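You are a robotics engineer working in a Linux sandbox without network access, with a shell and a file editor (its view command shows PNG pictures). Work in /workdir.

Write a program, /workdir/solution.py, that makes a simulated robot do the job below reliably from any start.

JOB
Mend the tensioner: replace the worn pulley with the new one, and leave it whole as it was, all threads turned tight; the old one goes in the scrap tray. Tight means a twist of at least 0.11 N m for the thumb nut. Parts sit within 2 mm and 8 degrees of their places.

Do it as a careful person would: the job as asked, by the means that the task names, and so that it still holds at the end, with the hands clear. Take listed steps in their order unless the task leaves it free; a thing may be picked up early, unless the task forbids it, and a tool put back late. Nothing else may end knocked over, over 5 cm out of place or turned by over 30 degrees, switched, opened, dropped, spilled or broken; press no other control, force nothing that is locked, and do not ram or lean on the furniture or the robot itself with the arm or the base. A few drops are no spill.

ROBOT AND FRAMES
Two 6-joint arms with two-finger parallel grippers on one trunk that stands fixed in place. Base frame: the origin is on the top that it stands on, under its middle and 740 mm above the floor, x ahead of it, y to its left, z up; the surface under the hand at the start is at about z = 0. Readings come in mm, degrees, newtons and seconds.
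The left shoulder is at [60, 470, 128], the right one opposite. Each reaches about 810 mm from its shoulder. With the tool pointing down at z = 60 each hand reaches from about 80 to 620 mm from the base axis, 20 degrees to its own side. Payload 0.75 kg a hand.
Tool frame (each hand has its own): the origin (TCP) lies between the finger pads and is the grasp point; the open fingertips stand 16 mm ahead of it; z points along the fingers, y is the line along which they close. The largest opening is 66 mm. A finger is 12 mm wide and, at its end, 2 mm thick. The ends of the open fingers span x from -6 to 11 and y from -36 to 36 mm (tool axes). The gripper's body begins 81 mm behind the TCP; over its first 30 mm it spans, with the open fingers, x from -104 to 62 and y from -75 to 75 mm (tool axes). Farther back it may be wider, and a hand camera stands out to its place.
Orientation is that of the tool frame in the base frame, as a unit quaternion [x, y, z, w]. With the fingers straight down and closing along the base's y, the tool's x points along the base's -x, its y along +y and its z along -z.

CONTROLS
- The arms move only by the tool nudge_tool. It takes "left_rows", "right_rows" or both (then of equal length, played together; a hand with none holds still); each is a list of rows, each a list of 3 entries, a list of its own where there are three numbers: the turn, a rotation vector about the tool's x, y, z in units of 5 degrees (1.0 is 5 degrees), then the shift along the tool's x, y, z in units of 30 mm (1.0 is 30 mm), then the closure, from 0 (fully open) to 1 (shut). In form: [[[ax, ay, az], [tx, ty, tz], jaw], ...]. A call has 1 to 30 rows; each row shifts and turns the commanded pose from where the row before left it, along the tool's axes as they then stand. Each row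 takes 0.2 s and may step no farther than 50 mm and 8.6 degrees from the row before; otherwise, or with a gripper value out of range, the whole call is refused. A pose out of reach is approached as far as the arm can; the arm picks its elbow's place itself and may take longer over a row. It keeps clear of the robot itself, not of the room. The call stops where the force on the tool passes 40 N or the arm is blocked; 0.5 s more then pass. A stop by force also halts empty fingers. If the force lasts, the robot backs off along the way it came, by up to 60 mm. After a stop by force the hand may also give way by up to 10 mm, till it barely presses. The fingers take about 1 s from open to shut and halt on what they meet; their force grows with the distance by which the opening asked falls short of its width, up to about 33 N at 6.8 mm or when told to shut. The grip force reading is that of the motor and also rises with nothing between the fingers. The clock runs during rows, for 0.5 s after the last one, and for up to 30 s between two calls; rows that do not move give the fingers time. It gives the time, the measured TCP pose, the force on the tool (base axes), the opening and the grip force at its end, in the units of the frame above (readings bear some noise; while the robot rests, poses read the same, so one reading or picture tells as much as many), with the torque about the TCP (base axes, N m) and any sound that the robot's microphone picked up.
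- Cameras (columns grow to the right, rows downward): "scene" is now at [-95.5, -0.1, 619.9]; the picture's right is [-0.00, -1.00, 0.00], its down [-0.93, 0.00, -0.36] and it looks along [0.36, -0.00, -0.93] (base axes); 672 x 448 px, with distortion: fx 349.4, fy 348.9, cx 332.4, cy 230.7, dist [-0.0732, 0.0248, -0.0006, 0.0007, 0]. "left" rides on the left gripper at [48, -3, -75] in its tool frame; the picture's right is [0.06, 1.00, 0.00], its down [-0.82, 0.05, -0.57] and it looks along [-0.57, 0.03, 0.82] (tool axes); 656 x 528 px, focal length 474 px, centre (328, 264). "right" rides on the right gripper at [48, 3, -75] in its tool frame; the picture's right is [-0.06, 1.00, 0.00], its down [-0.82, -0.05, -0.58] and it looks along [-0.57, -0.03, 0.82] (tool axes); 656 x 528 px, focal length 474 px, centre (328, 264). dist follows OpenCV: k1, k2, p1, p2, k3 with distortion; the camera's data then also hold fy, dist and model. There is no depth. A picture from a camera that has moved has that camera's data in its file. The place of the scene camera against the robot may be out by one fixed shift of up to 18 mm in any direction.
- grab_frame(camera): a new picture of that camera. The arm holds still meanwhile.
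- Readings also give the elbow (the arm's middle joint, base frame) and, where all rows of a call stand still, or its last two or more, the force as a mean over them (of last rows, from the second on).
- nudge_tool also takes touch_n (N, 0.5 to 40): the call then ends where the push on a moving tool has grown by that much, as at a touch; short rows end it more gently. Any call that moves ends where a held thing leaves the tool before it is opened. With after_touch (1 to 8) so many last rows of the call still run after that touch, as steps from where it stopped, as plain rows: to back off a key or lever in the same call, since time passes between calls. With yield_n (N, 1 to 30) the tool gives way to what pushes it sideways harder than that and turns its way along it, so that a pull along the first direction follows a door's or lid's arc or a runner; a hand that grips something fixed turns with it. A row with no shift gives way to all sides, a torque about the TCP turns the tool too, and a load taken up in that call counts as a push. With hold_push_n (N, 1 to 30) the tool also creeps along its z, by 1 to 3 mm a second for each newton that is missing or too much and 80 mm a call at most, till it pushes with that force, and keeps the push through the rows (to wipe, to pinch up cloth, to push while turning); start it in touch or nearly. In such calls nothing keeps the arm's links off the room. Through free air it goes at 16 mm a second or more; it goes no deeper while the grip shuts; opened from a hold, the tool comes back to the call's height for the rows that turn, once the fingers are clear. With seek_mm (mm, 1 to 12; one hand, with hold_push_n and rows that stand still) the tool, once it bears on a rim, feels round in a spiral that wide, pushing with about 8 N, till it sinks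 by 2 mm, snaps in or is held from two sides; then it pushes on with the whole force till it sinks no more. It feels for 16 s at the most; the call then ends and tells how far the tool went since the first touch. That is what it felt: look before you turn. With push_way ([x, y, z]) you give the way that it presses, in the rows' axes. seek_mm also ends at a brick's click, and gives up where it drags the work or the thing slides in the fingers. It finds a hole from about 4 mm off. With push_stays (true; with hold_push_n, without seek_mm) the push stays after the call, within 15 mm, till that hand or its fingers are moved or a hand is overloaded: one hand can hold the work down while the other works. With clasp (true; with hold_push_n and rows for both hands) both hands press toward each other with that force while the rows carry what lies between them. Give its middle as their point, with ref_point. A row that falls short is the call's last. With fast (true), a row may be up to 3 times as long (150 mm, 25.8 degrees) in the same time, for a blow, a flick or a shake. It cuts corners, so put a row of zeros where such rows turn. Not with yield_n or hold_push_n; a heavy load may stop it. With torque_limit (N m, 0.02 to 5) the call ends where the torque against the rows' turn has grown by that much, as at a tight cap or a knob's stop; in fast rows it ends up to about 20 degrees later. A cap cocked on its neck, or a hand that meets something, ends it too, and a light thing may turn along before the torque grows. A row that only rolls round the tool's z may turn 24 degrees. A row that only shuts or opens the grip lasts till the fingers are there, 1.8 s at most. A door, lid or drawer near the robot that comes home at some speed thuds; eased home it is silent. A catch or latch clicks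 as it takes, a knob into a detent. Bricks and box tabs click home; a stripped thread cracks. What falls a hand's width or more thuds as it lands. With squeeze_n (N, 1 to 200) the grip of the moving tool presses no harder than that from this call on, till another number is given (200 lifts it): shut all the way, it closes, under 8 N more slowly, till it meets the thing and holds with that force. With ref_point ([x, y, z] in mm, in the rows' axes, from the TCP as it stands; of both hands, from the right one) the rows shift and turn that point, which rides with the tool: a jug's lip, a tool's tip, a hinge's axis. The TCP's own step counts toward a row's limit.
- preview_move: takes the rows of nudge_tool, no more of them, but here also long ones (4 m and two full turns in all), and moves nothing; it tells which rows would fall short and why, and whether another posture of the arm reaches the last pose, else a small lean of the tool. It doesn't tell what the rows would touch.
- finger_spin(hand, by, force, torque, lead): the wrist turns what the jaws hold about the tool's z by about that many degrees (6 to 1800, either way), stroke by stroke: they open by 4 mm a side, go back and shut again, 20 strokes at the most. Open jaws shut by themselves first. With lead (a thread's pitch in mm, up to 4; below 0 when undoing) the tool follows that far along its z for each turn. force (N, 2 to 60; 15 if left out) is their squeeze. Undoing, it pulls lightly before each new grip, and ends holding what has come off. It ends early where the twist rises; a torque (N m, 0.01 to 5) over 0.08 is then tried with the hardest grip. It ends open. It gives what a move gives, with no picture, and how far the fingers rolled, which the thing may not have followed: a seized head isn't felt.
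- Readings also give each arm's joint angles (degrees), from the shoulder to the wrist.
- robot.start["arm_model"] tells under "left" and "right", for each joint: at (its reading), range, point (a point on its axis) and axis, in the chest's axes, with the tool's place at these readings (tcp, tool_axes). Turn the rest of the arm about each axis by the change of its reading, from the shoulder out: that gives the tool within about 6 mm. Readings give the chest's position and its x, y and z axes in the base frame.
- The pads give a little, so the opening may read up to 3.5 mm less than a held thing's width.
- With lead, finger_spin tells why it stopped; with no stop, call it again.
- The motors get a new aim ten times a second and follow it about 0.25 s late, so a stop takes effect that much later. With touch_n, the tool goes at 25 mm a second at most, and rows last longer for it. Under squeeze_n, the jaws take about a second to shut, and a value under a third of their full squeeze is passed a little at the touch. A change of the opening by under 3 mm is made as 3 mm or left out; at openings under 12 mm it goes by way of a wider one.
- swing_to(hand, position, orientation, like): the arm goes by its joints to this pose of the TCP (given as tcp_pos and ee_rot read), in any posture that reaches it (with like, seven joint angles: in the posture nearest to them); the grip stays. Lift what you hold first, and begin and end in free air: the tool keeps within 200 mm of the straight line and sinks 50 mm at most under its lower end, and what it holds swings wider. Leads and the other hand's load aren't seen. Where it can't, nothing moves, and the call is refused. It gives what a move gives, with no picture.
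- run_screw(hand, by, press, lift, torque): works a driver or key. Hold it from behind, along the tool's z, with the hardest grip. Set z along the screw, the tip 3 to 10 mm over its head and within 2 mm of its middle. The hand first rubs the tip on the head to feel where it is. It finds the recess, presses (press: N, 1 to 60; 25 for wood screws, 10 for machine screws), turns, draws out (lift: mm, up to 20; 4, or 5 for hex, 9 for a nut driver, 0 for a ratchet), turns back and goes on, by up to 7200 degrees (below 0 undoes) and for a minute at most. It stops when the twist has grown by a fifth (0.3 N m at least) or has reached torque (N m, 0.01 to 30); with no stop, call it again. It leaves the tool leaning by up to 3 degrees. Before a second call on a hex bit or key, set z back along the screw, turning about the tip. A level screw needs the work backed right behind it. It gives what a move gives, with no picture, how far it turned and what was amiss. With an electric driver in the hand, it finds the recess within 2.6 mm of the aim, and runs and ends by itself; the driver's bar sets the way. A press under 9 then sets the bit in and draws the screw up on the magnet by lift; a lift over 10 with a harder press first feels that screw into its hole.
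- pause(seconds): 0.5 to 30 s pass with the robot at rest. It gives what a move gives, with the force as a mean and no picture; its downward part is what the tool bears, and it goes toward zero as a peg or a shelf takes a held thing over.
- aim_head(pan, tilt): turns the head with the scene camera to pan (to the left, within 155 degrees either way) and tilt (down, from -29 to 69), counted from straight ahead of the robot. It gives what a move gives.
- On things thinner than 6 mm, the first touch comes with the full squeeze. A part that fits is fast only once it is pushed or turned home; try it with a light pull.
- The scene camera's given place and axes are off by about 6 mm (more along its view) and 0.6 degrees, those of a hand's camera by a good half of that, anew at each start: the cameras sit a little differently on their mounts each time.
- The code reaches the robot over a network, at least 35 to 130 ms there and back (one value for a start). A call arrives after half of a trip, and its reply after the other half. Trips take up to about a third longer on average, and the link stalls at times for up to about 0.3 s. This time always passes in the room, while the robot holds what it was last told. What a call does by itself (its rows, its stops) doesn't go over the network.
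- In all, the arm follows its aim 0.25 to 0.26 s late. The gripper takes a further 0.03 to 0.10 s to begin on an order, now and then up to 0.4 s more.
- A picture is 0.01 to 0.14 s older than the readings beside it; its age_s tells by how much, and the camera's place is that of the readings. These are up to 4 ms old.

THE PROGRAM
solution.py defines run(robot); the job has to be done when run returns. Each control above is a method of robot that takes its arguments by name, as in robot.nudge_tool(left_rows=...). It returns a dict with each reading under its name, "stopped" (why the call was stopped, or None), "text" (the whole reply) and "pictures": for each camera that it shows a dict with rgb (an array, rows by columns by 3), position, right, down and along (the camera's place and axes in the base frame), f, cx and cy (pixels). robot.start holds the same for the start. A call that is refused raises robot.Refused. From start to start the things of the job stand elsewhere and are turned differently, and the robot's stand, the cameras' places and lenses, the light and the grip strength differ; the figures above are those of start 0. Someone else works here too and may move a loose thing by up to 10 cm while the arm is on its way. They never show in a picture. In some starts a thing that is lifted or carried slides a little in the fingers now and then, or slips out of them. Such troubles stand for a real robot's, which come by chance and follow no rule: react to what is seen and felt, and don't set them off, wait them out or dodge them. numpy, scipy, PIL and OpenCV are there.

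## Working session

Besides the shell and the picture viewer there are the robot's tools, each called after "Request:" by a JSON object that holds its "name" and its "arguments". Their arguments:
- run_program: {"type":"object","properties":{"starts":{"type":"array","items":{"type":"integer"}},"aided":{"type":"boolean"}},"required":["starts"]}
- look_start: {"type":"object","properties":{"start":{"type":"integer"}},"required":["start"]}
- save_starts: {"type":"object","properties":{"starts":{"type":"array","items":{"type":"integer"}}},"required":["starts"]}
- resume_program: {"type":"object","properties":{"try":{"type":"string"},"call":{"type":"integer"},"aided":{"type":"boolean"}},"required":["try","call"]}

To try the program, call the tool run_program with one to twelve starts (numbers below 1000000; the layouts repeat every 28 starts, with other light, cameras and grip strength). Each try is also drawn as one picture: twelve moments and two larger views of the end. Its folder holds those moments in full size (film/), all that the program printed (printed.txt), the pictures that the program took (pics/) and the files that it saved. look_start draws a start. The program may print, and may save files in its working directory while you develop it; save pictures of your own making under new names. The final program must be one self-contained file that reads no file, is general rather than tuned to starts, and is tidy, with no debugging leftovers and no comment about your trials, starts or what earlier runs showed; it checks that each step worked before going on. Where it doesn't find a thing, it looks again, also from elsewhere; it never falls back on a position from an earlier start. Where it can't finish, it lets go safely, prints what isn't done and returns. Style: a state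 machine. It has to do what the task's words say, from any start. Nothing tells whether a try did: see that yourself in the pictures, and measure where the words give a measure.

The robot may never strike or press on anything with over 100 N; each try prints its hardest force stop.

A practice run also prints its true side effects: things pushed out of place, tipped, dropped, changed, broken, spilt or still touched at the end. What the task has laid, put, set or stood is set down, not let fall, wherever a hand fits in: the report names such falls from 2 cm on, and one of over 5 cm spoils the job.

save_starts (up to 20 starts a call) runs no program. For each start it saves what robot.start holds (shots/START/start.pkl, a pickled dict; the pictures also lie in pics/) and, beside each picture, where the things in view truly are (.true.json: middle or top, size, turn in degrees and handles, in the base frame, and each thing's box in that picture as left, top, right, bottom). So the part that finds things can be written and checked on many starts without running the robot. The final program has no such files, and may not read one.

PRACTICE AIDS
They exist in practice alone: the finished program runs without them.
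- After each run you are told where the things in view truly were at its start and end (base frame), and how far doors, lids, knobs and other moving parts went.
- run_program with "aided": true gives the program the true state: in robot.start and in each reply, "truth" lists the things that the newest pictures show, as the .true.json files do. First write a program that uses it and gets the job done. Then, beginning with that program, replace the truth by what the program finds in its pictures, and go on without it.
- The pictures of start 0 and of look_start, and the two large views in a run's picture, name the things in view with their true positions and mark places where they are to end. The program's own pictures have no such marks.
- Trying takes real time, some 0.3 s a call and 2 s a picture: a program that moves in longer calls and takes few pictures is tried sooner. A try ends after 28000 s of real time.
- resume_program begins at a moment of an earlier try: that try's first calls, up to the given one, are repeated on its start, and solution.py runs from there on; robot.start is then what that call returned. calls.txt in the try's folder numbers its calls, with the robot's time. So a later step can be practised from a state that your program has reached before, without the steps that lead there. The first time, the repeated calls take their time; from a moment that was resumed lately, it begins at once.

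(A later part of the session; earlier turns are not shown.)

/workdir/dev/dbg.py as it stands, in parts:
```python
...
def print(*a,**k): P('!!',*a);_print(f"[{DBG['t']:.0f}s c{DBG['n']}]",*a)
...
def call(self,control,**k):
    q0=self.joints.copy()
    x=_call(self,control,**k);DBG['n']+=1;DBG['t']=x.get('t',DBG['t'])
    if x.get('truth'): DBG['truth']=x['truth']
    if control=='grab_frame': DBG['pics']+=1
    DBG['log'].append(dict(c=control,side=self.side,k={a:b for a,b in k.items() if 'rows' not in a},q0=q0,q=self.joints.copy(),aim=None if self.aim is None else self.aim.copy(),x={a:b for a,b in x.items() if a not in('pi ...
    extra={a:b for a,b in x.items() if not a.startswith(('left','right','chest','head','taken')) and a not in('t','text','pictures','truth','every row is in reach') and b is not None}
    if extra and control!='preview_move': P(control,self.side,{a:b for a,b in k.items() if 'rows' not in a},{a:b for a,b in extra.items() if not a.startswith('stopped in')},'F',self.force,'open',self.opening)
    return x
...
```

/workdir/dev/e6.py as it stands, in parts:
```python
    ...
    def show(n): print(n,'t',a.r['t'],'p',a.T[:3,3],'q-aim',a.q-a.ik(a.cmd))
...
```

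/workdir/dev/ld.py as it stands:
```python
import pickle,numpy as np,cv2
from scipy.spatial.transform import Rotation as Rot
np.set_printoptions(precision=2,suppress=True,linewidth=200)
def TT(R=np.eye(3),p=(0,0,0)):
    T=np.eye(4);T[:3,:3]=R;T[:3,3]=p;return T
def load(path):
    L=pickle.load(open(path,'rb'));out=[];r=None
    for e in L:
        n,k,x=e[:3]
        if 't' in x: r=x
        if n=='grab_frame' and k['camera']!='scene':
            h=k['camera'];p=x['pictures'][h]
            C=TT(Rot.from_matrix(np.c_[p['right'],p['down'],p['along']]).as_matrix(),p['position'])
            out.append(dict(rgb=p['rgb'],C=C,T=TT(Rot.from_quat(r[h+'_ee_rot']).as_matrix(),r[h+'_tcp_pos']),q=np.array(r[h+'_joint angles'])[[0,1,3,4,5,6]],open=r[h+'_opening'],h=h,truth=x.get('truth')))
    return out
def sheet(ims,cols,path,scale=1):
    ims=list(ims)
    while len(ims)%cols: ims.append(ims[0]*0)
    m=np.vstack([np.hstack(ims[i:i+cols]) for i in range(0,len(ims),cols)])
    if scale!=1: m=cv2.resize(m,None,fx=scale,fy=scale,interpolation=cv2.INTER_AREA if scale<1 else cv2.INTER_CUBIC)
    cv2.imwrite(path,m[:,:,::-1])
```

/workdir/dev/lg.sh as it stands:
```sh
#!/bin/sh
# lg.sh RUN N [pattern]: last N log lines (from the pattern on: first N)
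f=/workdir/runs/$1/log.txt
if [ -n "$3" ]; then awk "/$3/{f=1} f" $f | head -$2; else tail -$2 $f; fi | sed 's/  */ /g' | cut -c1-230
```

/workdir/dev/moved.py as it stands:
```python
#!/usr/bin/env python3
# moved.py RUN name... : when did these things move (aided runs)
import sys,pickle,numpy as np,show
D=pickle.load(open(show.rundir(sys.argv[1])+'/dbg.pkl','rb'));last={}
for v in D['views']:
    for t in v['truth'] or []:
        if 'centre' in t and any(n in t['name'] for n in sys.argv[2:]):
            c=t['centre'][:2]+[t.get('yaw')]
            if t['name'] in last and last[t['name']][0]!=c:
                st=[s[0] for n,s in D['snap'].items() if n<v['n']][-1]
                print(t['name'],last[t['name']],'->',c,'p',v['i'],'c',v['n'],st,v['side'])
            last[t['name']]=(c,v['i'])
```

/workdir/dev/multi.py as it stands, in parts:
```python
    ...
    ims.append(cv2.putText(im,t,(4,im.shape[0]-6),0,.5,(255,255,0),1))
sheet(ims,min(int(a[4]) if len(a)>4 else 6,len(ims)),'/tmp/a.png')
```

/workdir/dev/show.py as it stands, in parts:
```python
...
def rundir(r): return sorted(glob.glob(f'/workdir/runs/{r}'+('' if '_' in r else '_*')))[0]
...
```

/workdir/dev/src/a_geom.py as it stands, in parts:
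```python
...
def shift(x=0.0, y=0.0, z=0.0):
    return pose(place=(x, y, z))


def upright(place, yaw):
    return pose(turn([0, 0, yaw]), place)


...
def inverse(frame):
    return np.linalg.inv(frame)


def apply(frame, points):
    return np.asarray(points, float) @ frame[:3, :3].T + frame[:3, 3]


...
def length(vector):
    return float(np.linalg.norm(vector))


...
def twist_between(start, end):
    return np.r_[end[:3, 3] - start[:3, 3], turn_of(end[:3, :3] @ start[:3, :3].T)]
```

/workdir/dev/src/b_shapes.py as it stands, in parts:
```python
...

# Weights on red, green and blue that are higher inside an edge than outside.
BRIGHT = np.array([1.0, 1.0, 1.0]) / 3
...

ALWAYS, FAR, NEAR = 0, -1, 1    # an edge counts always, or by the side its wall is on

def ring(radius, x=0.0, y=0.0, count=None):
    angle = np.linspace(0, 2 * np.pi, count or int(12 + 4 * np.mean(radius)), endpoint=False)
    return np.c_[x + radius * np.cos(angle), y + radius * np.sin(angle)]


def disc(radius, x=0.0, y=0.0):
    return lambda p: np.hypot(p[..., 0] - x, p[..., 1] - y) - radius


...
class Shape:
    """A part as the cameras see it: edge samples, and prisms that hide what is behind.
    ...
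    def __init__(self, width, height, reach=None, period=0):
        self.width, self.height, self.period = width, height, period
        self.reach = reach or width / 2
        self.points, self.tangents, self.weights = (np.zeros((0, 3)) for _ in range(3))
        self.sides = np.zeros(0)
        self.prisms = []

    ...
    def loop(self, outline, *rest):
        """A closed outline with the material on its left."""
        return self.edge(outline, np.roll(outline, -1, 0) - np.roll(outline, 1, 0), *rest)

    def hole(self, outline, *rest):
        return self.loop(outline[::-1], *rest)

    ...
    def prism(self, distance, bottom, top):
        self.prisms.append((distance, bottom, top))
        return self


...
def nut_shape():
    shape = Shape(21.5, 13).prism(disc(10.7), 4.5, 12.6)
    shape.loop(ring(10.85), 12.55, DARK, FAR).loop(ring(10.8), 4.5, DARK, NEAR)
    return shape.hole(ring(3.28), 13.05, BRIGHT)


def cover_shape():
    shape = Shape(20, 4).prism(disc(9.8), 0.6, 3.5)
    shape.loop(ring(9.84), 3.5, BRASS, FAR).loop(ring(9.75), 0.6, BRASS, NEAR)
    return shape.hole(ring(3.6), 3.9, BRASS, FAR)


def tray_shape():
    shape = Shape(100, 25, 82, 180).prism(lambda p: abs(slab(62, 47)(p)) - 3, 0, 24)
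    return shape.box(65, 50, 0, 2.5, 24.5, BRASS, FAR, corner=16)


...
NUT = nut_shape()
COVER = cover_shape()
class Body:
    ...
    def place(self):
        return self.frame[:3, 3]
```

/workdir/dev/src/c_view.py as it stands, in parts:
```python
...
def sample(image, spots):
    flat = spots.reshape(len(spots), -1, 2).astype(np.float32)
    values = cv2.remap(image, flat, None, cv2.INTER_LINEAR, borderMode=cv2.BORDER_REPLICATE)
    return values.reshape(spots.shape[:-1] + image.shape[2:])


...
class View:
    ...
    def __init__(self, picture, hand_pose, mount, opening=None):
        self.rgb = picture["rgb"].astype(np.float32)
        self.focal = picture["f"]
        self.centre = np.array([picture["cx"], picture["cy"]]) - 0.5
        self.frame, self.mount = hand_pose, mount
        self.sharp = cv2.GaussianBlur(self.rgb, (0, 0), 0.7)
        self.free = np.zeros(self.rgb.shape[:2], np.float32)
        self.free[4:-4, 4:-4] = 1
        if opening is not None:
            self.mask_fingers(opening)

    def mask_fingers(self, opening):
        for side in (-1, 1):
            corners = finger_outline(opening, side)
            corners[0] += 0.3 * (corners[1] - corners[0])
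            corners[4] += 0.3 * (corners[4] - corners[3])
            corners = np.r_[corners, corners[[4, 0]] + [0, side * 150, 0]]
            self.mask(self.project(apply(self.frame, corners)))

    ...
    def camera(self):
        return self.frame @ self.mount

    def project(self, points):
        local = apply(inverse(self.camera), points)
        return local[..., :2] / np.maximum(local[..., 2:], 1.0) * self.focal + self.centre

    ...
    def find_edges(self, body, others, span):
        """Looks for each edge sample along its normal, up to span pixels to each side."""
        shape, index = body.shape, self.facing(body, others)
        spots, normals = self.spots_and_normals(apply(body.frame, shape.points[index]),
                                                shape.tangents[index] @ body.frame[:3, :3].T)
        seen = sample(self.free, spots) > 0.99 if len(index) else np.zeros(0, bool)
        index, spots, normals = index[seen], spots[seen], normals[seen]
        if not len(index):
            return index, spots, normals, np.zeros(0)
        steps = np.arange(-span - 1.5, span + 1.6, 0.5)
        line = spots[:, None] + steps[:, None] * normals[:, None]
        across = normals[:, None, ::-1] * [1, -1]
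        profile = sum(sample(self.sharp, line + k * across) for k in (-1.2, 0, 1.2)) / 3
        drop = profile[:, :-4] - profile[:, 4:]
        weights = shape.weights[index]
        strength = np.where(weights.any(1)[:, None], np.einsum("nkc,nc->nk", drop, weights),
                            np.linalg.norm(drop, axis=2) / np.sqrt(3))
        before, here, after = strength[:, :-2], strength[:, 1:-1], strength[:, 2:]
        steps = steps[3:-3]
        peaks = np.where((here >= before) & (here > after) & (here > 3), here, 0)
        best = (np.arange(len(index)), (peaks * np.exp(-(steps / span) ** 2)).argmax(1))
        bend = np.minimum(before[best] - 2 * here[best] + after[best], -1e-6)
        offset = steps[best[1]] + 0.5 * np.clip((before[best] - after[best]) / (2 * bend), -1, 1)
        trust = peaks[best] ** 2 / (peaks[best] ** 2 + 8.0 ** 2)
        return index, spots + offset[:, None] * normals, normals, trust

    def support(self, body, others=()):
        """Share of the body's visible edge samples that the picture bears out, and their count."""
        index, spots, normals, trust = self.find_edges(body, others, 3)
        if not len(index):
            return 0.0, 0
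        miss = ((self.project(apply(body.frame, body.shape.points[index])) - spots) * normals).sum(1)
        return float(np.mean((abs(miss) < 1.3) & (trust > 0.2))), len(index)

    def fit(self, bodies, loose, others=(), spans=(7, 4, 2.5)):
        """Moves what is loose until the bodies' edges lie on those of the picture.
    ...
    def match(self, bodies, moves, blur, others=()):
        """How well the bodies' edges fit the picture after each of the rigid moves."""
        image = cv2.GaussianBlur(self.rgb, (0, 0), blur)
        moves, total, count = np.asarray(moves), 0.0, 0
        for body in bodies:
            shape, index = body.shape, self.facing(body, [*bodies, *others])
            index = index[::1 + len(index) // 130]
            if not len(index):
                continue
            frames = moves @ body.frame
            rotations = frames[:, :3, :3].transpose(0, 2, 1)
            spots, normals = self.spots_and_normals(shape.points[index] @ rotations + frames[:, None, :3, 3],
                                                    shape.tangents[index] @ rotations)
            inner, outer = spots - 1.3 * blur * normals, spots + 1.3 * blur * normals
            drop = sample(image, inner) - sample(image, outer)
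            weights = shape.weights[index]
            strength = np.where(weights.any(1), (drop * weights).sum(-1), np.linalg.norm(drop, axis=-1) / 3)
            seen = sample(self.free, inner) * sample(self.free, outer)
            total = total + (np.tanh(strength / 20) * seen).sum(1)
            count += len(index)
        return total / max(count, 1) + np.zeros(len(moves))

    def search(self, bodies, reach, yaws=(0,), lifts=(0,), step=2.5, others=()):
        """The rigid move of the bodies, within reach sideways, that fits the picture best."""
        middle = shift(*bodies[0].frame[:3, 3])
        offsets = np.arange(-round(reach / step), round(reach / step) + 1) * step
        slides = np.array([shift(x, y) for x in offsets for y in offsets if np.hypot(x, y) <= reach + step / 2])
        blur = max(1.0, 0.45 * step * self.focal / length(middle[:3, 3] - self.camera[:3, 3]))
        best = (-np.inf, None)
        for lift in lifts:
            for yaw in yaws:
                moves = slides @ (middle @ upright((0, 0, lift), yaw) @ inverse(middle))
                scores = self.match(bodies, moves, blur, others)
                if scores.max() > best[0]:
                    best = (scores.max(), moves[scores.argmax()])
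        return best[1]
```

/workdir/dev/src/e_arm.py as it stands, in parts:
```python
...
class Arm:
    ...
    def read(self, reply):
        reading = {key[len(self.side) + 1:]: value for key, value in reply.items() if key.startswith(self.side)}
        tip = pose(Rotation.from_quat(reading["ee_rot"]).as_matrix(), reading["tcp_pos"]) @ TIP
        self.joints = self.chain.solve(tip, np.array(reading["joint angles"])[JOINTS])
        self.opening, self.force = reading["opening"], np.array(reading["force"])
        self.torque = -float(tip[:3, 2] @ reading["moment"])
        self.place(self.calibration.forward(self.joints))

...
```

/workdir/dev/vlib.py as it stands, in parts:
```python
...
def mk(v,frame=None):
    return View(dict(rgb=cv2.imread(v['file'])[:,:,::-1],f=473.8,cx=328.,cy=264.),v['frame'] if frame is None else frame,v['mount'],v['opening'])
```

```bash
cd /workdir/dev; cp -r src /tmp/src_old; python3 - <<'E'
def sub(f,a,b):
    s=open(f).read();assert s.count(a)==1,(f,a,s.count(a));open(f,'w').write(s.replace(a,b))
B='src/b_shapes.py';C='src/c_view.py'
s=open(B).read();a=s.index('# Weights on red');b=s.index('ALWAYS, FAR')
open(B,'w').write(s[:a]+'''# Weights on a picture's planes that are higher inside an edge than outside.  The planes are
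# red, green, blue, the brightest of these, and the logs of red over green and green over blue.
BRIGHT = np.array([1, 1, 1, 0, 0, 0]) / 3
DARK = -BRIGHT
BLACK = np.array([0, 0, 0, -1.2, 0, 0])
RED = np.array([0.7, -0.7, 0, 0, 0, 0])
GREEN = np.array([-1, 0.5, 0.25, 0, 0, 0])
YELLOW = np.array([0.3, 0.6, -1.1, 0, 0, 0])
BROWN = np.array([0.6, -0.6, 0, 0, 50, -25])
BRASS = np.array([0, 0.2, -0.2, 0, -10, 70])
ANY = np.zeros(6)

'''+s[b:])
sub(B,"self.points, self.tangents, self.weights = (np.zeros((0, 3)) for _ in range(3))","self.points, self.tangents, self.weights = (np.zeros((0, size)) for size in (3, 3, 6))")
sub(B,"shape.loop(ring(10.85), 12.55, DARK, FAR).loop(ring(10.8), 4.5, DARK, NEAR)","shape.loop(ring(10.85), 12.55, BLACK, FAR).loop(ring(10.8), 4.5, BLACK, NEAR)")
sub(B,"shape.hole(ring(3.6), 3.9, BRASS, FAR)","shape.hole(ring(3.6), 3.9, YELLOW, FAR)")
sub(B,"24.5, BRASS, FAR","24.5, YELLOW, FAR")
sub(C,"        self.sharp = cv2.GaussianBlur(self.rgb, (0, 0), 0.7)\n","        self.blurred = {}\n")
sub(C,"""    def mask_fingers(self""","""    def planes(self, blur):
        if blur not in self.blurred:
            rgb = cv2.GaussianBlur(self.rgb, (0, 0), blur)
            self.blurred[blur] = np.dstack([rgb, rgb.max(2), -np.diff(np.log(rgb + 8))])
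        return self.blurred[blur]

    def mask_fingers(self""")
sub(C,"sample(self.sharp,","sample(self.planes(0.7),")
sub(C,"np.linalg.norm(drop, axis=2) / np.sqrt(3)","np.linalg.norm(drop[..., :3], axis=2) / np.sqrt(3)")
sub(C,"image = cv2.GaussianBlur(self.rgb, (0, 0), blur)","image = self.planes(blur)")
sub(C,"np.linalg.norm(drop, axis=-1) / 3","np.linalg.norm(drop[..., :3], axis=-1) / 3")
sub(C,"blur = max(1.0, 0.45 * step * self.focal / length(middle[:3, 3] - self.camera[:3, 3]))","blur = max(1, round(0.9 * step * self.focal / length(middle[:3, 3] - self.camera[:3, 3])) / 2)")
E
cat > ev.py <<'E'
# ev.py SHAPE [n]: refits the cases of that shape; prints support and shifts
from vlib import *
import sys,random
S=pickle.load(open('/workdir/dev/set.pkl','rb'))
def case(c):
    v=mk(c);B={k:Body(k,globals()[s],f) for k,(s,f) in c['bodies'].items()};b=B[c['name']]
    return v,b,([] if c['kind']!='stud' else list(B.values()))
def pick(shape,kind,n):
    C=sorted([c for c in S if c['bodies'][c['name']][0]==shape and c['kind']==kind],key=lambda c:c['sup'][0])
    return C if len(C)<=n else C[:n//2]+random.Random(0).sample(C[n//2:],n-n//2)
def ev(shape,n=60,kinds=('stud','table','held')):
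    for kind in kinds:
        R=[];C=pick(shape,kind,n)
        for c in C:
            v,b,o=case(c);f=b.frame
            v.fit([b],{b:{'stud':[.3,.3,1,.5,.5,3],'table':[3,3,1,.6,.6,3],'held':[2,1,1.5,1.5,4,3]}[kind]},o,(7,4,2.5));R.append([c['sup'][0],v.support(b,o)[0],*twist_between(f,b.frame),b.place[2]])
        R=np.array(R);w=np.argsort(R[:,1])[:6]
        print(shape,kind,len(R),'old',np.percentile(R[:,0],[0,5,20,50]).round(2),'new',np.percentile(R[:,1],[0,5,20,50]).round(2),'dz',np.percentile(R[:,4],[10,50,90]).round(2),','.join(f"{C[k]['run'][1:3]}/{C[k]['run'][9:]}:{C[k]['i']}" for k in w))
if __name__=='__main__':
    for s in sys.argv[1].split(','): ev(s,int(sys.argv[2]) if len(sys.argv)>2 else 60)
E
time python3 ev.py COVER,NUT,WORN_PULLEY
```

```text
COVER stud 52 old [0.32 0.45 0.56 0.86] new [0.48 0.68 0.78 0.86] dz [-0.92  0.26  0.8 ] 21/25:85,23/21:94,23/13:76,21/12:76,21/25:43,23/21:43
COVER table 60 old [0.28 0.6  0.82 0.95] new [0.22 0.86 0.93 0.98] dz [-0.89 -0.14  0.46] 23/18:100,23/8:114,21/7:64,23/18:77,21/5:117,23/21:73
COVER held 60 old [0.12 0.71 0.77 0.83] new [0.3  0.74 0.89 0.93] dz [-2.25 -0.33  0.56] 23/18:72,23/14:71,23/14:72,23/18:81,23/18:80,23/13:75
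NUT stud 60 old [0.42 0.55 0.61 0.69] new [0.46 0.6  0.65 0.77] dz [-0.1   0.04  0.16] 23/11:8,23/21:10,21/5:8,23/16:9,23/21:11,21/5:9
NUT table 60 old [0.22 0.59 0.94 0.98] new [0.24 0.8  0.95 0.99] dz [-0.5  -0.04  0.18] 21/5:140,21/5:148,23/11:51,21/5:144,23/11:50,23/11:49
NUT held 60 old [0.24 0.32 0.6  0.84] new [0.24 0.33 0.63 0.85] dz [-0.15 -0.01  0.07] 21/7:114,21/7:115,21/7:19,21/7:116,23/23:35,21/12:126
WORN_PULLEY stud 34 old [0.63 0.65 0.7  0.81] new [0.62 0.64 0.71 0.78] dz [0.01 0.1  0.22] 23/9:53,21/17:48,23/18:53,21/12:53,23/8:53,23/19:53
WORN_PULLEY table 60 old [0.39 0.58 0.63 0.7 ] new [0.8  0.81 0.86 0.91] dz [-1.21  0.57  1.09] 21/17:88,21/17:93,21/5:96,21/5:91,21/5:71,21/17:70
WORN_PULLEY held 56 old [0.07 0.07 0.09 0.12] new [0.06 0.07 0.1  0.13] dz [-1.09 -0.    0.43] 21/7:50,23/1:56,23/16:56,23/1:58,23/9:56,23/8:55
real	0m27.298s
user	0m26.753s
sys	0m0.273s
```

```bash
cd /workdir/dev; cat > evs.py <<'E'
# evs.py list [cols] [half] [scale]: shows refitted cases
from ev import *
ims=[];a=sys.argv;h=int(a[3]);s=float(a[4])
for t in a[1].split(','):
    r,x=t.split('/');st,i=x.split(':');c=[c for c in S if c['run']==f'0{r}_start{st}' and c['i']==int(i)][0]
    v,b,o=case(c);v.fit([b],{b:[2,2,1,.5,.5,3]},o,(7,4,2.5));i,u,n,tr=v.find_edges(b,o,3);p=v.project(apply(b.frame,b.shape.points[i]));ok=(abs(((p-u)*n).sum(1))<1.3)&(tr>.2)
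    m=p.mean(0).round().astype(int)-h
    im=cv2.copyMakeBorder(v.rgb,300,300,300,300,0)[m[1]+300:m[1]+300+2*h,m[0]+300:m[0]+300+2*h];im=cv2.resize((255*(im/255)**.75).astype(np.uint8),None,fx=s,fy=s,interpolation=cv2.INTER_CUBIC)
    for x,k in zip(p,ok): cv2.circle(im,tuple((((x-m+.5)*s-.5)*16).round().astype(int).tolist()),14,(0,255,0) if k else (255,0,255),-1,cv2.LINE_AA,4)
    ims.append(cv2.putText(im,f'{t} {ok.mean():.2f}',(4,im.shape[0]-6),0,.5,(255,255,0),1))
sheet(ims,int(a[2]),'/tmp/a.png')
E
python3 evs.py 21/25:85,23/21:94,23/18:72,23/14:71,23/14:72,21/7:114,21/7:19,23/23:35,21/12:126,23/11:8,23/21:10,21/5:8,23/18:100,23/8:114,23/11:51 5 70 2
```

```text
(no output)
```

View /tmp/a.png

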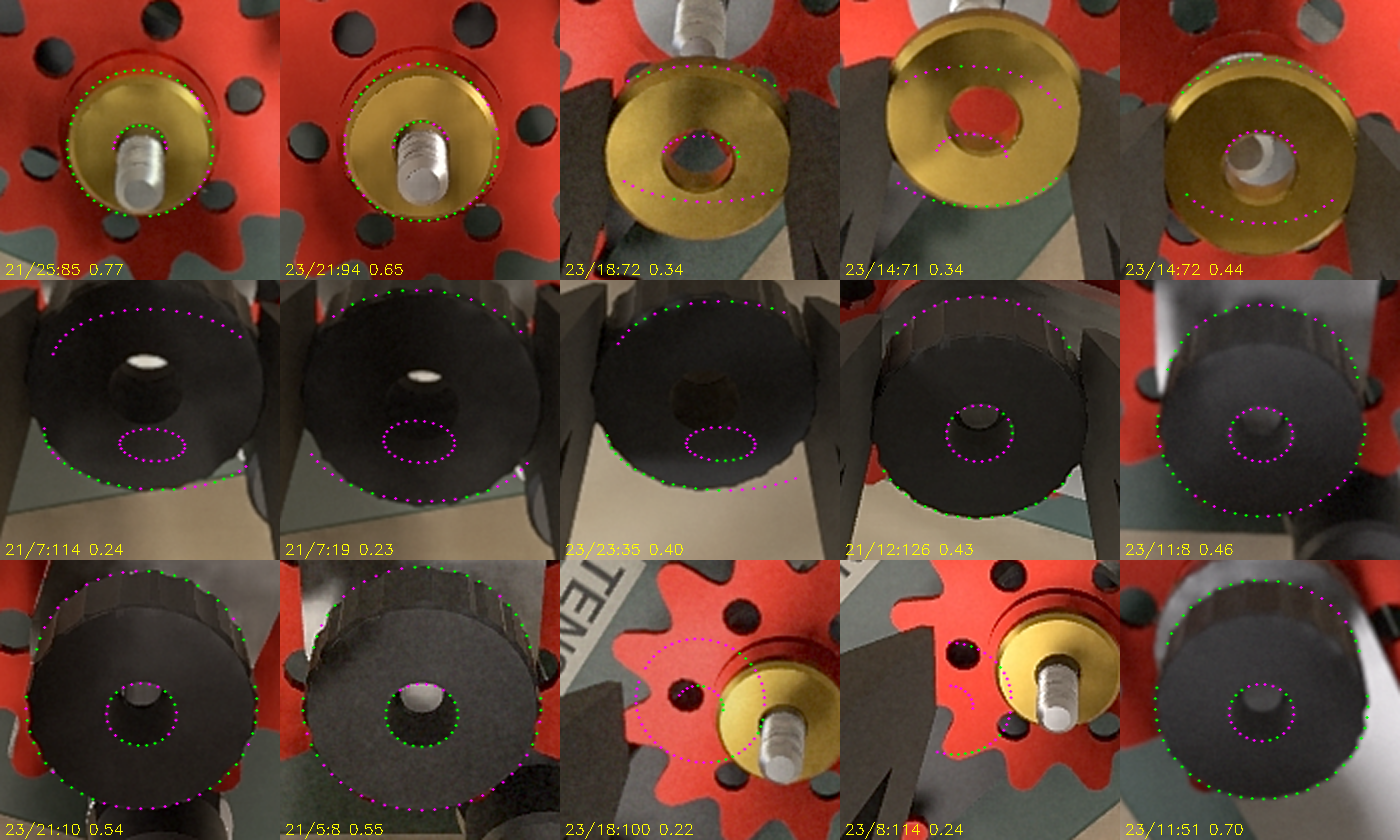

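```bash
cd /workdir; cat > dev/att.py <<'E'
#!/usr/bin/env python3
# att.py RUNNO: insertion attempts and seconds for each mount
import sys,glob,re
for d in sorted(glob.glob(f'/workdir/runs/{sys.argv[1]}_*')):
    out=[];cur=None
    for l in open(d+'/log.txt'):
        m=re.match(r'\[(\d+)s.*STATE (\w+) (\w+)',l)
        if m:
            if cur: out.append(f'{cur[0]}:{cur[1]}/{int(m[1])-cur[2]}s')
            cur=[m[3],0,int(m[1])] if m[2]=='mount' else None
        elif cur and ' touch ' in l: cur[1]+=1
    print(d.split('/')[-1],*out)
E
python3 dev/att.py 023; python3 dev/att.py 021; for s in 21 18; do awk '/STATE mount bearing/{f=1} f&&/gauge/{exit} f' runs/023_start$s/log.txt | grep -v trim | sed 's/  */ /g; s/sight.*bearin:\([0-9.]*\).*held/\1/; s/^\[[0-9]*s c[0-9]* //' | cut -c1-120 | head -24; done
```

```text
023_start1 new:2/29s bearing:3/29s
023_start11
023_start13 new:2/18s bearing:2/42s side:2/34s first:1/11s second:1/24s
023_start14 new:2/25s bearing:2/44s side:2/27s first:1/21s second:1/18s
023_start16 new:2/18s bearing:2/22s side:2/30s first:1/13s second:1/18s
023_start18 new:2/23s bearing:0/5s bearing:2/43s side:2/21s first:1/16s second:1/16s
023_start19 new:2/23s bearing:2/23s
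023_start20 new:2/19s bearing:2/20s side:2/25s first:1/11s second:1/32s
023_start21 new:3/45s bearing:5/59s side:4/33s side:2/20s first:1/13s second:1/14s
023_start23 new:2/22s bearing:2/24s
023_start8 new:3/48s bearing:2/26s
023_start9 new:2/23s bearing:2/35s
021_start0 new:2/20s bearing:2/30s side:2/28s first:1/13s second:1/14s
021_start12 new:2/20s bearing:2/22s side:2/21s first:1/14s second:2/28s
021_start17
021_start25 new:2/29s bearing:2/24s side:2/23s first:2/14s second:0/18s second:1/11s
021_start5 new:2/30s bearing:4/39s side:2/18s first:1/15s second:1/14s
021_start7 new:2/21s bearing:2/20s side:2/29s side:2/18s first:1/12s second:1/28s
p75] STATE mount bearing cover right
p76] 0.84 [-4.45 -1.91 32.49 0.85 0.49 0.18] grip [ 3.34 -0.19 -0.23] 0.9 F [-1. -1.1 1.9]
p77] 0.84 [-1.47 -2.2 23.21 -0.09 -0.08 -0.17] grip [ 3.82 0.03 -1.1 ] 1.1 F [-2.1 -7.8 -0.8]
p78] 0.84 [-0.26 0.25 21.7 -0.03 -0.6 0.04] grip [ 3.96 0.05 -1.39] 0.9 F [ 1.1 3. -0.6]
p79] 0.84 [-0.38 0.59 20.44 -0.29 -1.21 0.16] grip [ 4.01 0.05 -1.45] 0.9 F [ 1. 3.5 -0.7]
p79] touch True 68.2->65.1 [-0.3 -4.7 6.2]
p80] 0.91 [ 0.48 -0.27 17.54 -0.74 -0.46 0.13] grip [ 4. -0. -1.29] 1.1 F [-0.3 -4.7 6.2]
p81] 0.86 [-0.63 -1.84 25.35 -1.42 -0.13 0.11] grip [ 4.03 0.02 -1.37] 0.9 F [ 0.1 0.2 -4.8]
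p82] 0.91 [-1.4 -1.09 20.88 -0.13 -0.35 0.11] grip [ 4. 0.04 -1.32] 1.0 F [ 2.3 11.3 -0.7]
p83] 0.84 [-0.18 0.11 20.41 0.06 -0.86 -0.31] grip [ 4.01 0.02 -1.32] 1.1 F [0.9 4.1 1.6]
p83] touch True 68.1->65.6 [0.4 0.2 5.2]
p84] 0.93 [-0.63 -0.12 18.06 -0.76 -0.72 -0.25] grip [ 4.08 0.03 -1.46] 1.3 F [0.4 0.2 5.2]
p85] 0.84 [-2.14 -1.93 26.87 -0.71 -0.7 -0.28] grip [ 4.07 0.04 -1.46] 1.1 F [-0.3 -0.4 -4.4]
p86] 0.77 [-3.11 -0.21 22.71 -0.11 -0.26 0.22] grip [ 4.08 0.08 -1.49] 1.2 F [-0.5 0.7 2.9]
p87] 0.86 [ 0.33 0.74 19.98 0.47 -1.86 -0.59] grip [ 4.07 0.01 -1.44] 1.2 F [ 1.3 3.5 -0.4]
p88] 0.84 [-0.19 0.81 20. 0.78 -0.01 0.24] grip [ 4.11 0.02 -1.5 ] 1.3 F [-0.1 3.9 0.1]
p88] touch True 67.6->66.1 [-0.8 -6.4 6.8]
p89] 0.86 [-0.12 0.27 18.39 0.42 -0.01 0.3 ] grip [ 4.13 0.04 -1.55] 1.4 F [-0.8 -6.4 6.8]
p90] 0.84 [-0.47 -1.16 26.37 -0.11 0.01 0.32] grip [ 4.12 -0.02 -1.55] 1.6 F [-0.7 0.7 -4.3]
p91] 0.84 [-0.59 -0.65 21.53 0.12 0. 0.13] grip [ 4.08 0.03 -1.45] 1.5 F [0.6 0.9 4. ]
p92] 0.89 [ 0.51 -0.25 20.49 0.52 -0.25 0.22] grip [ 3.97 -0.04 -1.24] 1.3 F [ 0. -2.2 2.6]
p92] touch False 68.3->62.3 [ 0.5 -0.5 1.7]
p93] 0.93 [ 0.19 -0.82 14.66 -0.64 0.34 0.24] grip [ 4.03 -0.01 -1.32] 1.3 F [ 0.5 -0.5 1.7]
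p93] touch True 49.2->49.2 [-0.5 -2.4 6.8]
p71] STATE mount bearing cover left
p72] 0.12 [ 1.87 -5.9 27.68 -29.67 -7.12 -0.12] grip [-0.98 -0.2 4.22] 29.1 F [ 0.8 -0.5 3.3]
p72] STATE set_aside bearing cover left
p73] touch True 6.2->2.4 [-0.2 1.2 10.6]
p73] jaws (36,) 35.4 [ 1.1 -3. 1.5]
p74] locate bearing cover [253.4 346.36 -2.31] [-0.3 0.43 0.15 0.01 0.01 -0. ] bearin:1.00/51
p74] STATE pick_up bearing cover left
p75] locate bearing cover [254.33 346.15 -2.28] [ 0.93 -0.21 0.02 0.05 0.04 -0. ] bearin:1.00/64
p76] locate bearing cover [253.95 345.38 -2.14] [-0.38 -0.77 0.14 -0.09 -0.14 -0. ] bearin:0.81/64
p77] locate bearing cover [253.1 345.94 0.03] [-0.85 0.56 2.17 1.49 0.99 -0. ] bearin:0.86/64
p77] touch True 2.9->0.4 [-3.1 4.4 10.7]
p77] jaws (0,) 17.6 [-1. 1. -0.4]
p78] STATE mount bearing cover left
p79] 0.77 [ 1.1 -3.16 32.21 -0.81 -0.04 -0.1 ] grip [3.43 0. 0.38] 1.2 F [0. 0.8 3. ]
p80] 0.77 [ 1.44 -3.94 22.86 -0.18 -0.08 -0.13] grip [3.48 0.04 0.3 ] 1.2 F [ 0.6 -0.8 3.6]
p81] 0.72 [ 0.46 -1.74 21.31 0.76 1.43 0.02] grip [3.38 0.05 0.47] 1.6 F [-1.3 2.2 -1.8]
p82] 0.91 [-0.12 -1.58 21.37 -0.69 0.44 0.36] grip [3.35 0.08 0.51] 1.7 F [ 1.8 -9.5 -1.5]
p82] touch False 70.4->62.2 [-3.1 6.9 -1.3]
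p83] 0.95 [-0.22 -0.22 12.54 3.89 1.68 0.34] grip [3.36 0.06 0.84] 1.0 F [-3.1 6.9 -1.3]
p83] touch False 55.4->49.6 [-1.1 4.3 2. ]
p83] jaws (36,) 35.6 [ 1.4 -1.4 -0.8]
p84] sight [ 0.06 -0.23 0.03 -0.05 0.04 0.05] tensio:0.95/293 good p:1.00/106 new pu:1.00/215 bearin:0.43/63 other :0.52
```

```bash
cd /workdir/dev; python3 - <<'E'
def sub(f,a,b):
    s=open(f).read();assert s.count(a)==1,(f,a,s.count(a));open(f,'w').write(s.replace(a,b))
C='src/c_view.py'
sub(C,"        drop = profile[:, :-4] - profile[:, 4:]\n","""        shade = np.sqrt(np.maximum(110 / (profile[..., 3:4].mean(1, keepdims=True) + 8), 1))
        drop = (profile[:, :-4] - profile[:, 4:]) * shade
""")
E
cat > ev2.py <<'E'
from ev import *
import vlib
def cover(r1,r2,rh,W,WH):
    sh=Shape(20,4).prism(disc(9.8),.6,3.5);sh.loop(ring(r1),3.5,W,FAR).loop(ring(r2),.6,W,NEAR);return sh.hole(ring(rh),3.9,WH,FAR)
C=[c for c in S if c['name']=='bearing cover' and not(c['run'] in('023_start8','023_start18') and c['i']>86)]
cases=[]
for c in C:
    B=c['bodies'];f=B[c['name']][1]
    if c['kind']=='table': k='table'
    elif 'tensioner' not in B: continue
    else:
        rel=inverse(B['tensioner'][1]@shift(-34,0,49))@f
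        if c['kind']=='stud': k='red' if 'new pulley' in B else 'brown'
        elif rel[2,3]<15 and c['sup'][0]>.6: k='held_red' if 'new pulley' in B else 'held_brown'
        else: continue
    cases.append((k,c,*case(c)))
for name,sh in dict(old=cover(9.84,9.75,3.6,YELLOW,YELLOW),new=COVER,n2=cover(9.9,9.9,3.6,BRASS,YELLOW),n3=cover(10,10,3.6,BRASS,YELLOW),n4=cover(9.95,9.95,3.6,np.array([0,.4,-.4,0,-30,60]),YELLOW)).items():
    R={}
    for k,c,v,b,o in cases:
        b.shape=sh;b.frame=c['bodies'][c['name']][1]
        ref=c['bodies']['tensioner'][1]@shift(-34,0,49) if k!='table' else upright((*b.place[:2],0),0)
        if k in('red','brown'): b.frame=ref
        for _ in range(2): v.fit([b],{b:[2,2,1.5,2,2,0] if 'held' in k else [.2,.2,1,.5,.5,0] if k!='table' else [3,3,3,.3,.3,0]},o,(7,4,2.5))
        d=b.place-ref[:3,3];R.setdefault(k,[]).append([v.support(b,o)[0],d@v.frame[:3,0] if 'held' in k else d[2]])
    print(name,*[f"| {k} {np.min(x,0)[0]:.2f} {np.mean(x,0)[0]:.2f} {np.median(x,0)[1]:+.2f}~{np.std(x,0)[1]:.2f}" for k,x in sorted(R.items())])
E
python3 ev2.py; python3 ev.py NUT
```

```text
old | brown 0.79 0.91 -0.32~0.42 | held_brown 0.84 0.94 +0.15~0.46 | held_red 0.72 0.91 +0.67~0.64 | red 0.47 0.63 -0.06~0.55 | table 0.78 0.97 -0.67~1.25
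new | brown 0.71 0.88 +0.08~0.49 | held_brown 0.80 0.94 +0.04~0.40 | held_red 0.83 0.95 +0.28~0.73 | red 0.53 0.79 +0.43~0.48 | table 0.84 0.97 +0.03~1.00
n2 | brown 0.72 0.88 -0.12~0.37 | held_brown 0.83 0.94 -0.44~0.38 | held_red 0.84 0.94 -0.26~0.77 | red 0.66 0.83 +0.38~0.40 | table 0.86 0.97 -1.07~1.06
n3 | brown 0.66 0.86 -0.44~0.41 | held_brown 0.80 0.93 -0.77~0.39 | held_red 0.74 0.92 -0.51~0.76 | red 0.73 0.86 +0.12~0.38 | table 0.88 0.97 -2.21~1.14
n4 | brown 0.76 0.90 -0.42~0.36 | held_brown 0.84 0.95 -0.70~0.35 | held_red 0.79 0.88 -0.09~0.75 | red 0.74 0.87 -0.01~0.36 | table 0.89 0.97 -1.94~1.21
NUT stud 60 old [0.42 0.55 0.61 0.69] new [0.54 0.62 0.68 0.78] dz [-0.1   0.04  0.2 ] 23/11:8,21/5:8,23/21:10,23/16:9,21/5:9,21/5:13
NUT table 60 old [0.22 0.59 0.94 0.98] new [0.29 0.81 0.95 0.99] dz [-0.49 -0.04  0.18] 21/5:140,21/5:148,23/11:51,23/11:50,21/5:144,23/11:49
NUT held 60 old [0.24 0.32 0.6  0.84] new [0.24 0.35 0.65 0.87] dz [-0.13  0.01  0.09] 21/7:115,21/7:114,21/7:19,21/7:116,23/23:35,21/25:113
```

```bash
cd /workdir/dev; sed -i 's/(abs(miss) < 1.3)/(abs(miss) < 1.5)/' src/c_view.py; sed -i 's/for name,sh in dict(.*/for name,sh in dict(new=COVER,a=cover(9.84,9.84,3.6,np.array([0,.4,-.4,0,-30,60]),YELLOW),b=cover(9.8,9.9,3.6,np.array([0,.4,-.4,0,-30,60]),YELLOW),c=cover(9.9,9.8,3.6,np.array([0,.4,-.4,0,-30,60]),YELLOW),d=cover(9.88,9.8,3.6,np.array([0,.3,-.3,0,-40,60]),YELLOW)).items():/' ev2.py; python3 ev2.py; cat > ev3.py <<'E'
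# negatives: gauge on an empty stud, locate where the part is not
from ev import *
rng=np.random.default_rng(0)
for shape,z,span,absent in((NUT,57,6,'first thumb nut'),(COVER,49,17,'bearing cover')):
    C=[c for c in S if c['kind']=='stud' and absent not in c['bodies'] and (('side plate' in c['bodies'])==(shape is NUT))];R=[]
    for c in random.Random(1).sample(C,min(40,len(C))):
        v,b,o=case(c);p=Body('x',shape,c['bodies']['tensioner'][1]@shift(-34,0,z))
        p.frame=v.search([p],0,(0,),np.arange(-.5,span+.1,.5),.5,o)@p.frame;v.fit([p],{p:[.15,.15,1,.5,.5,0]},o,(4,2.5));s=v.support(p,o)
        if s[1]>40: R.append(s[0])
    print('gauge neg',absent,len(R),np.percentile(R,[50,80,95,100]).round(2))
C=[c for c in S if c['kind']=='table']
for nm in('NUT','COVER','PLATE','WORN_PULLEY','PULLEY'):
    R=[];shape=globals()[nm]
    for c in random.Random(2).sample([c for c in C if c['bodies'][c['name']][0]!=nm],40):
        v,b,o=case(c);p=Body('x',shape,upright((*(b.place[:2]+rng.normal(0,20,2)),0),0))
        p.frame=v.search([p],30,np.arange(0,max(shape.period,1),10),(0,),3)@p.frame;v.fit([p],{p:[3,3,2,4,4,4]},(),(10,7,4,2.5));s=v.support(p)
        if s[1]>15+.1*len(shape.points): R.append(s[0])
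    print('locate neg',nm,len(R),np.sort(R)[::-1][:10].round(2))
E
python3 ev3.py
```

```text
new | brown 0.73 0.92 +0.08~0.49 | held_brown 0.87 0.96 +0.04~0.40 | held_red 0.83 0.96 +0.28~0.73 | red 0.56 0.83 +0.43~0.48 | table 0.91 0.98 +0.03~1.00
a | brown 0.72 0.93 -0.04~0.37 | held_brown 0.89 0.97 -0.31~0.36 | held_red 0.84 0.94 +0.18~0.77 | red 0.76 0.90 +0.43~0.40 | table 0.89 0.98 -0.75~1.11
b | brown 0.71 0.93 +0.06~0.37 | held_brown 0.91 0.97 -0.43~0.37 | held_red 0.81 0.91 +0.11~0.77 | red 0.76 0.89 +0.50~0.38 | table 0.90 0.98 -0.75~1.18
c | brown 0.75 0.93 -0.13~0.35 | held_brown 0.85 0.97 -0.24~0.36 | held_red 0.83 0.96 +0.19~0.74 | red 0.77 0.90 +0.30~0.40 | table 0.91 0.99 -1.01~1.09
d | brown 0.76 0.93 -0.14~0.39 | held_brown 0.87 0.97 -0.26~0.36 | held_red 0.83 0.94 +0.18~0.75 | red 0.76 0.91 +0.34~0.40 | table 0.89 0.98 -0.93~1.07
gauge neg first thumb nut 29 [0.18 0.25 0.3  0.4 ]
gauge neg bearing cover 40 [0.14 0.16 0.21 0.22]
locate neg NUT 40 [0.72 0.68 0.65 0.61 0.61 0.59 0.59 0.55 0.46 0.45]
locate neg COVER 40 [0.52 0.44 0.42 0.36 0.36 0.36 0.34 0.33 0.32 0.31]
locate neg PLATE 40 [0.6  0.5  0.49 0.49 0.44 0.43 0.42 0.42 0.42 0.39]
locate neg WORN_PULLEY 40 [0.55 0.51 0.48 0.2  0.18 0.17 0.17 0.17 0.16 0.14]
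locate neg PULLEY 40 [0.54 0.53 0.53 0.52 0.51 0.51 0.4  0.15 0.11 0.1 ]
```

```bash
cd /workdir/dev; cat > calls.py <<'E'
#!/usr/bin/env python3
# calls.py RUN a b
import pickle,sys,numpy as np,show
np.set_printoptions(precision=1,suppress=True,linewidth=200)
D=pickle.load(open(show.rundir(sys.argv[1])+'/dbg.pkl','rb'))
for e in D['log']:
    if int(sys.argv[2])<=e['n']<=int(sys.argv[3]) and e['c'] not in('preview_move','grab_frame'):
        f=e['frame'];print(e['n'],e['c'][:5],e['side'][0],f[:3,3],'yaw %.0f tilt %.0f'%(np.degrees(np.arctan2(-f[1,0],-f[0,0])),np.degrees(np.arccos(-f[2,2]))),e['x'].get(e['side']+'_force'),e['x'].get(e['side']+'_opening'),'lead',e['aim']-e['q'])
E
python3 calls.py 023_start1 255 275; ./lg.sh 023_start1 12 "STATE scrap" | cut -c1-150; ./lg.sh 023_start1 10 "STATE pick_up new" | cut -c1-150; python3 moved.py 023_start21 leaflet "tensioner arm"
```

```text
256 nudge r [ 158.  -193.2   34. ] yaw 3 tilt 1 [0.5, 1.5, 3.7] 53.1 lead [-0.2 -0.4  0.1  0.1  0.  -0.1]
258 nudge r [ 158.4 -193.7    7.3] yaw 3 tilt 1 [0.5, 2.2, 4.1] 53.1 lead [ 0.2 -0.1  0.2 -0.2 -0.3  0.4]
259 nudge r [ 158.2 -194.6    4.6] yaw 3 tilt 1 [-2.3, -2.8, 2.3] 53.1 lead [-0.1  0.1 -0.5  0.   0.4 -0. ]
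260 nudge r [ 158.2 -194.6    4.6] yaw 3 tilt 1 [-0.9, -2.9, 4.2] 53.1 lead [-0.1  0.3 -0.5  0.   0.4 -0. ]
261 nudge r [ 158.2 -194.6    4.5] yaw 3 tilt 1 [-2.0, -6.2, 8.1] 53.1 lead [-0.1  0.4 -0.3  0.   0.1 -0. ]
262 nudge r [ 158.3 -194.4    4.6] yaw 3 tilt 1 [0.1, 0.8, 0.7] 53.1 lead [ 0.   0.6 -0.3 -0.2  0.1  0.5]
263 swing r [ 158.3 -194.4    4.6] yaw 3 tilt 1 [-0.3, 0.5, 0.8] 53.1 lead [ 0.  -0.7 -0.2 -0.  -0.1 -0.1]
264 swing r [ 158.3 -194.4    4.6] yaw 3 tilt 1 [0.4, 0.3, 0.8] 53.1 lead [ 0.  -0.7 -0.2  0.  -0.1  0. ]
265 nudge r [ 157.9 -194.4   87.1] yaw 3 tilt 1 [0.6, 0.3, -5.1] 53.1 lead [ 0.  -1.6 -0.8 -0.3  0.3 -0.1]
267 nudge r [ 158.  -193.3   87.9] yaw 2 tilt 1 [3.4, 7.0, -0.1] 53.1 lead [ 0.2 -1.7  0.2 -0.2 -0.2 -0. ]
269 nudge r [ 157.9 -193.1   36.6] yaw 2 tilt 1 [0.7, 1.6, 3.6] 53.1 lead [-0.  -0.   0.3  0.4 -0.4 -0.7]
271 nudge r [ 157.1 -194.     6.9] yaw 3 tilt 1 [-0.1, 2.1, 3.7] 53.1 lead [ 0.1  0.   0.1  0.  -0.3 -0.1]
272 nudge r [ 157.  -194.6    4.5] yaw 3 tilt 1 [-0.7, -2.3, 4.6] 53.1 lead [-0.   0.2 -0.2  0.2  0.1 -0.3]
273 nudge r [ 157.  -194.6    4.5] yaw 3 tilt 1 [-0.6, -1.0, 7.2] 53.1 lead [-0.   0.4 -0.2  0.2  0.1 -0.3]
274 nudge r [ 157.  -194.6    4.4] yaw 3 tilt 1 [-3.1, -6.1, 13.5] 53.1 lead [ 0.2  0.6 -0.2 -0.1  0.2  0.1]
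275 nudge r [ 157.  -194.6    4.4] yaw 3 tilt 1 [-1.4, -2.1, 6.9] 53.1 lead [ 0.1 -0.8 -0.2 -0.1  0.   0.1]
[402s c252 p55] STATE scrap worn pulley right
[407s c255 p56] locate scrap tray [ 155.49 -193.96 0.35] [3.4 3.62 0.35 0.1 0.12 0.26] worn p:0.07/268 scrap :1.00/62
[410s c257 p57] locate scrap tray [ 155.56 -194.14 0.13] [ 0.07 -0.18 -0.22 -0.04 -0.23 0.08] worn p:0.12/265 scrap :1.00/79
[416s c262 p57] nudge_tool right {} {'stopped': 'stopped in row 2 (right hand): the force on the tool passed its limit at 40 N (the readings are from 
[417s c263 p57] swing_to right {'hand': 'right', 'position': [158.1375593832524, -198.45951641497294, 24.844927597744928], 'orientation': [0.004883040
[417s c263 p57] FAIL touch_down the right arm stopped: stopped in row 2 (right hand): the force on the tool passed its limit at 40 N (the readings are
[417s c263 p57] !! SCRAP: the right arm stopped: stopped in row 2 (right hand): the force on the tool passed its limit at 40 N (the readings are from 
[417s c263 p57] STATE recover worn pulley right
[418s c264 p57] swing_to right {'hand': 'right', 'position': [158.13758477209964, -198.45956896430675, 24.844846390373814], 'orientation': [0.00588282
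[421s c265 p57] nudge_tool right {} {'stops so far': '1, the hardest at 40 N'} F [ 0.6 0.3 -5.1] open 53.1
[421s c265 p57] STATE scrap worn pulley right
[423s c267 p57] nudge_tool right {} {'stops so far': '1, the hardest at 40 N'} F [ 3.4 7. -0.1] open 53.1
[439s c279 p60] STATE pick_up new pulley left
[444s c281 p60] nudge_tool left {} {'stops so far': '1, the hardest at 40 N'} F [ 0.9 -0.8 4.9] open 65.7
[444s c282 p61] locate new pulley [137.44 231.83 16.78] [ 0.09 -0.73 -0.22 -0.08 -0.1 -29.72] new pu:1.00/287
[446s c284 p61] nudge_tool left {} {'stops so far': '1, the hardest at 40 N'} F [-1.7 6.5 0.3] open 65.7
[446s c285 p62] locate new pulley [137.46 231.88 16.88] [ 0.01 0.05 0.1 -0.2 -0.18 0.12] new pu:0.93/286
[448s c286 p62] nudge_tool left {} {'stops so far': '1, the hardest at 40 N'} F [ 0. -0.8 4.4] open 65.7
[448s c287 p63] locate new pulley [138.16 232.39 18.82] [ 0.71 0.51 1.93 -6.64 12.15 -1.56] new pu:0.81/281
[448s c287 p63] trim [ 5.57 1.51 3.89 -7.07 11.11 -1.7 ]
[449s c288 p63] nudge_tool left {} {'stops so far': '1, the hardest at 40 N'} F [ 3.8 -8.1 -1.6] open 65.7
[449s c288 p63] trim [-2.67 7.09 -2.54 2.91 2.21 -1.03]
tensioner leaflet ([378.0, -34.0, -101.0], 40) -> [377.0, -30.0, -101.0] p 41 c 202 set_aside right
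tensioner leaflet ([377.0, -30.0, -101.0], 41) -> [377.0, -29.0, -101.0] p 42 c 205 take_off right
tensioner arm ([158.0, -62.0, -102.0], 137) -> [158.0, -63.0, -102.0] p 138 c 607 tighten right
tensioner arm ([158.0, -63.0, -102.0], 155) -> [158.0, -64.0, -102.0] p 156 c 731 tighten right
```

```bash
cd /workdir/dev; sed -i "s/if not a.startswith(('left','right','chest','head','taken'))/if not a.startswith(('left','right','chest','head','taken','stops so'))/" dbg.py; python3 calls.py 023_start1 281 302; python3 calls.py 023_start21 194 204; python3 show.py 023_start1 62,63,64 3 0.6
```

```text
281 nudge l [127.8 245.4  68.5] yaw -71 tilt 1 [0.9, -0.8, 4.9] 65.7 lead [ 0.3 -0.3 -0.7 -1.2  0.5 -0.2]
284 nudge l [133.2 229.   33.1] yaw -61 tilt 1 [-1.7, 6.5, 0.3] 65.7 lead [-0.4 -0.7 -1.4 -1.4  0.  -0.6]
286 nudge l [134.8 226.9  17.9] yaw -61 tilt 1 [0.0, -0.8, 4.4] 65.7 lead [-0.4 -0.6 -0.3 -1.4 -0.  -0.4]
288 nudge l [143.  221.3  24.4] yaw -62 tilt 14 [3.8, -8.1, -1.6] 65.7 lead [-0.5 -2.1 -0.7 -0.9  0.2 -0.8]
289 nudge l [136.2 229.3  20.1] yaw -63 tilt 14 [-5.0, 5.8, -0.3] 65.7 lead [-0.7 -0.1 -2.  -1.   1.2 -0.8]
290 nudge l [137.7 229.2  20.9] yaw -62 tilt 14 [-0.9, 3.0, -0.6] 65.7 lead [-0.1 -0.9 -1.6 -1.4  0.3 -0.3]
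291 nudge l [138.9 227.4  21. ] yaw -62 tilt 14 [0.0, -2.1, 1.2] 65.7 lead [-0.5 -1.  -1.1 -1.2  0.3 -0.5]
292 nudge l [139.  227.7  20.6] yaw -62 tilt 14 [3.1, -4.2, -4.0] 65.7 lead [-0.1 -1.9 -1.1 -1.4  0.5 -0.4]
293 nudge l [139.1 227.8  20.6] yaw -62 tilt 14 [3.4, -4.7, -2.4] 65.7 lead [-0.3 -1.9 -1.1 -1.3  0.4 -0.5]
294 nudge l [139.1 227.8  20.6] yaw -62 tilt 14 [2.8, -4.7, -4.0] 65.7 lead [-0.2 -2.  -1.1 -1.6  0.4 -0.2]
295 nudge l [140.7 227.4  21.7] yaw -62 tilt 14 [4.1, -7.2, -1.0] 65.7 lead [-0.3 -1.8 -1.  -1.1  0.6 -0.6]
296 nudge l [139.3 228.8  17.7] yaw -62 tilt 13 [-0.6, 2.1, 1.9] 65.7 lead [-0.3 -0.4 -1.1 -1.   0.4 -0.9]
297 nudge l [139.  228.7  17.6] yaw -62 tilt 13 [1.6, -1.2, 3.0] 65.7 lead [-0.3 -1.1 -1.1 -1.   0.6 -0.6]
298 nudge l [138.1 227.2  17.7] yaw -62 tilt 14 [1.2, -0.4, 1.5] 22.8 lead [-0.4 -1.1 -1.1 -1.4  0.7 -0.5]
299 nudge l [138.1 227.2  17.7] yaw -62 tilt 14 [2.9, -0.3, 4.5] 22.8 lead [-0.2 -1.1 -1.  -1.   0.4 -0.6]
300 nudge l [137.7 226.8  17.8] yaw -62 tilt 14 [0.1, -0.3, 0.5] 66.0 lead [-0.2 -1.2 -1.  -1.2  0.3 -0.5]
301 swing l [137.7 226.8  17.8] yaw -62 tilt 14 [0.0, -1.7, 1.6] 66.0 lead [ 0.  -0.6 -0.2  0.  -0.1  0. ]
302 nudge l [138.4 227.2  88.8] yaw -62 tilt 14 [-0.6, -0.2, -6.8] 66.0 lead [ 0.1 -1.4 -0.4 -0.  -0.2  0.2]
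194 nudge r [ 262.5 -335.9    0.4] yaw 37 tilt 1 [-7.6, -5.5, 9.5] 22.8 lead [ 0.  -0.2  0.4  0.1 -0.3  1.4]
195 nudge r [ 262.7 -336.     0.4] yaw 37 tilt 1 [-5.2, -3.0, 12.1] 22.8 lead [ 0.1  0.   0.4  0.1 -0.3  1.4]
196 nudge r [ 262.7 -336.     0.4] yaw 36 tilt 1 [-8.6, -5.5, 15.5] 22.8 lead [ 0.1  0.2  0.4  0.1 -0.3  1.3]
197 nudge r [ 262.6 -336.1    0.4] yaw 36 tilt 1 [-8.8, -5.9, 14.2] 22.8 lead [-0.1  0.4  0.5  0.4 -0.5  0.7]
198 nudge r [ 262.6 -336.     0.4] yaw 36 tilt 1 [-9.5, -4.6, 16.7] 22.8 lead [-0.1  0.5  0.6  0.4 -0.6  0.9]
199 nudge r [ 264.2 -335.1    1.6] yaw 36 tilt 1 [-4.1, -2.8, 0.6] 22.8 lead [ 0.  -0.9  0.3  0.2 -0.4  0.7]
200 nudge r [ 264.6 -335.2    1.8] yaw 37 tilt 1 [-2.2, -1.8, 0.4] 39.9 lead [ 0.1 -0.8  0.3  0.2 -0.3  0.9]
201 nudge r [ 268.1 -333.3   36.4] yaw 37 tilt 1 [-0.2, -0.1, -6.2] 39.9 lead [ 0.1 -2.4  0.3  0.3  0.1  0.9]
204 nudge r [174.9 -33.9  78.4] yaw 78 tilt 0 [0.5, 1.3, 3.9] 35.7 lead [ 0.  -0.5  0.6  0.2 -0.6  0.7]
```

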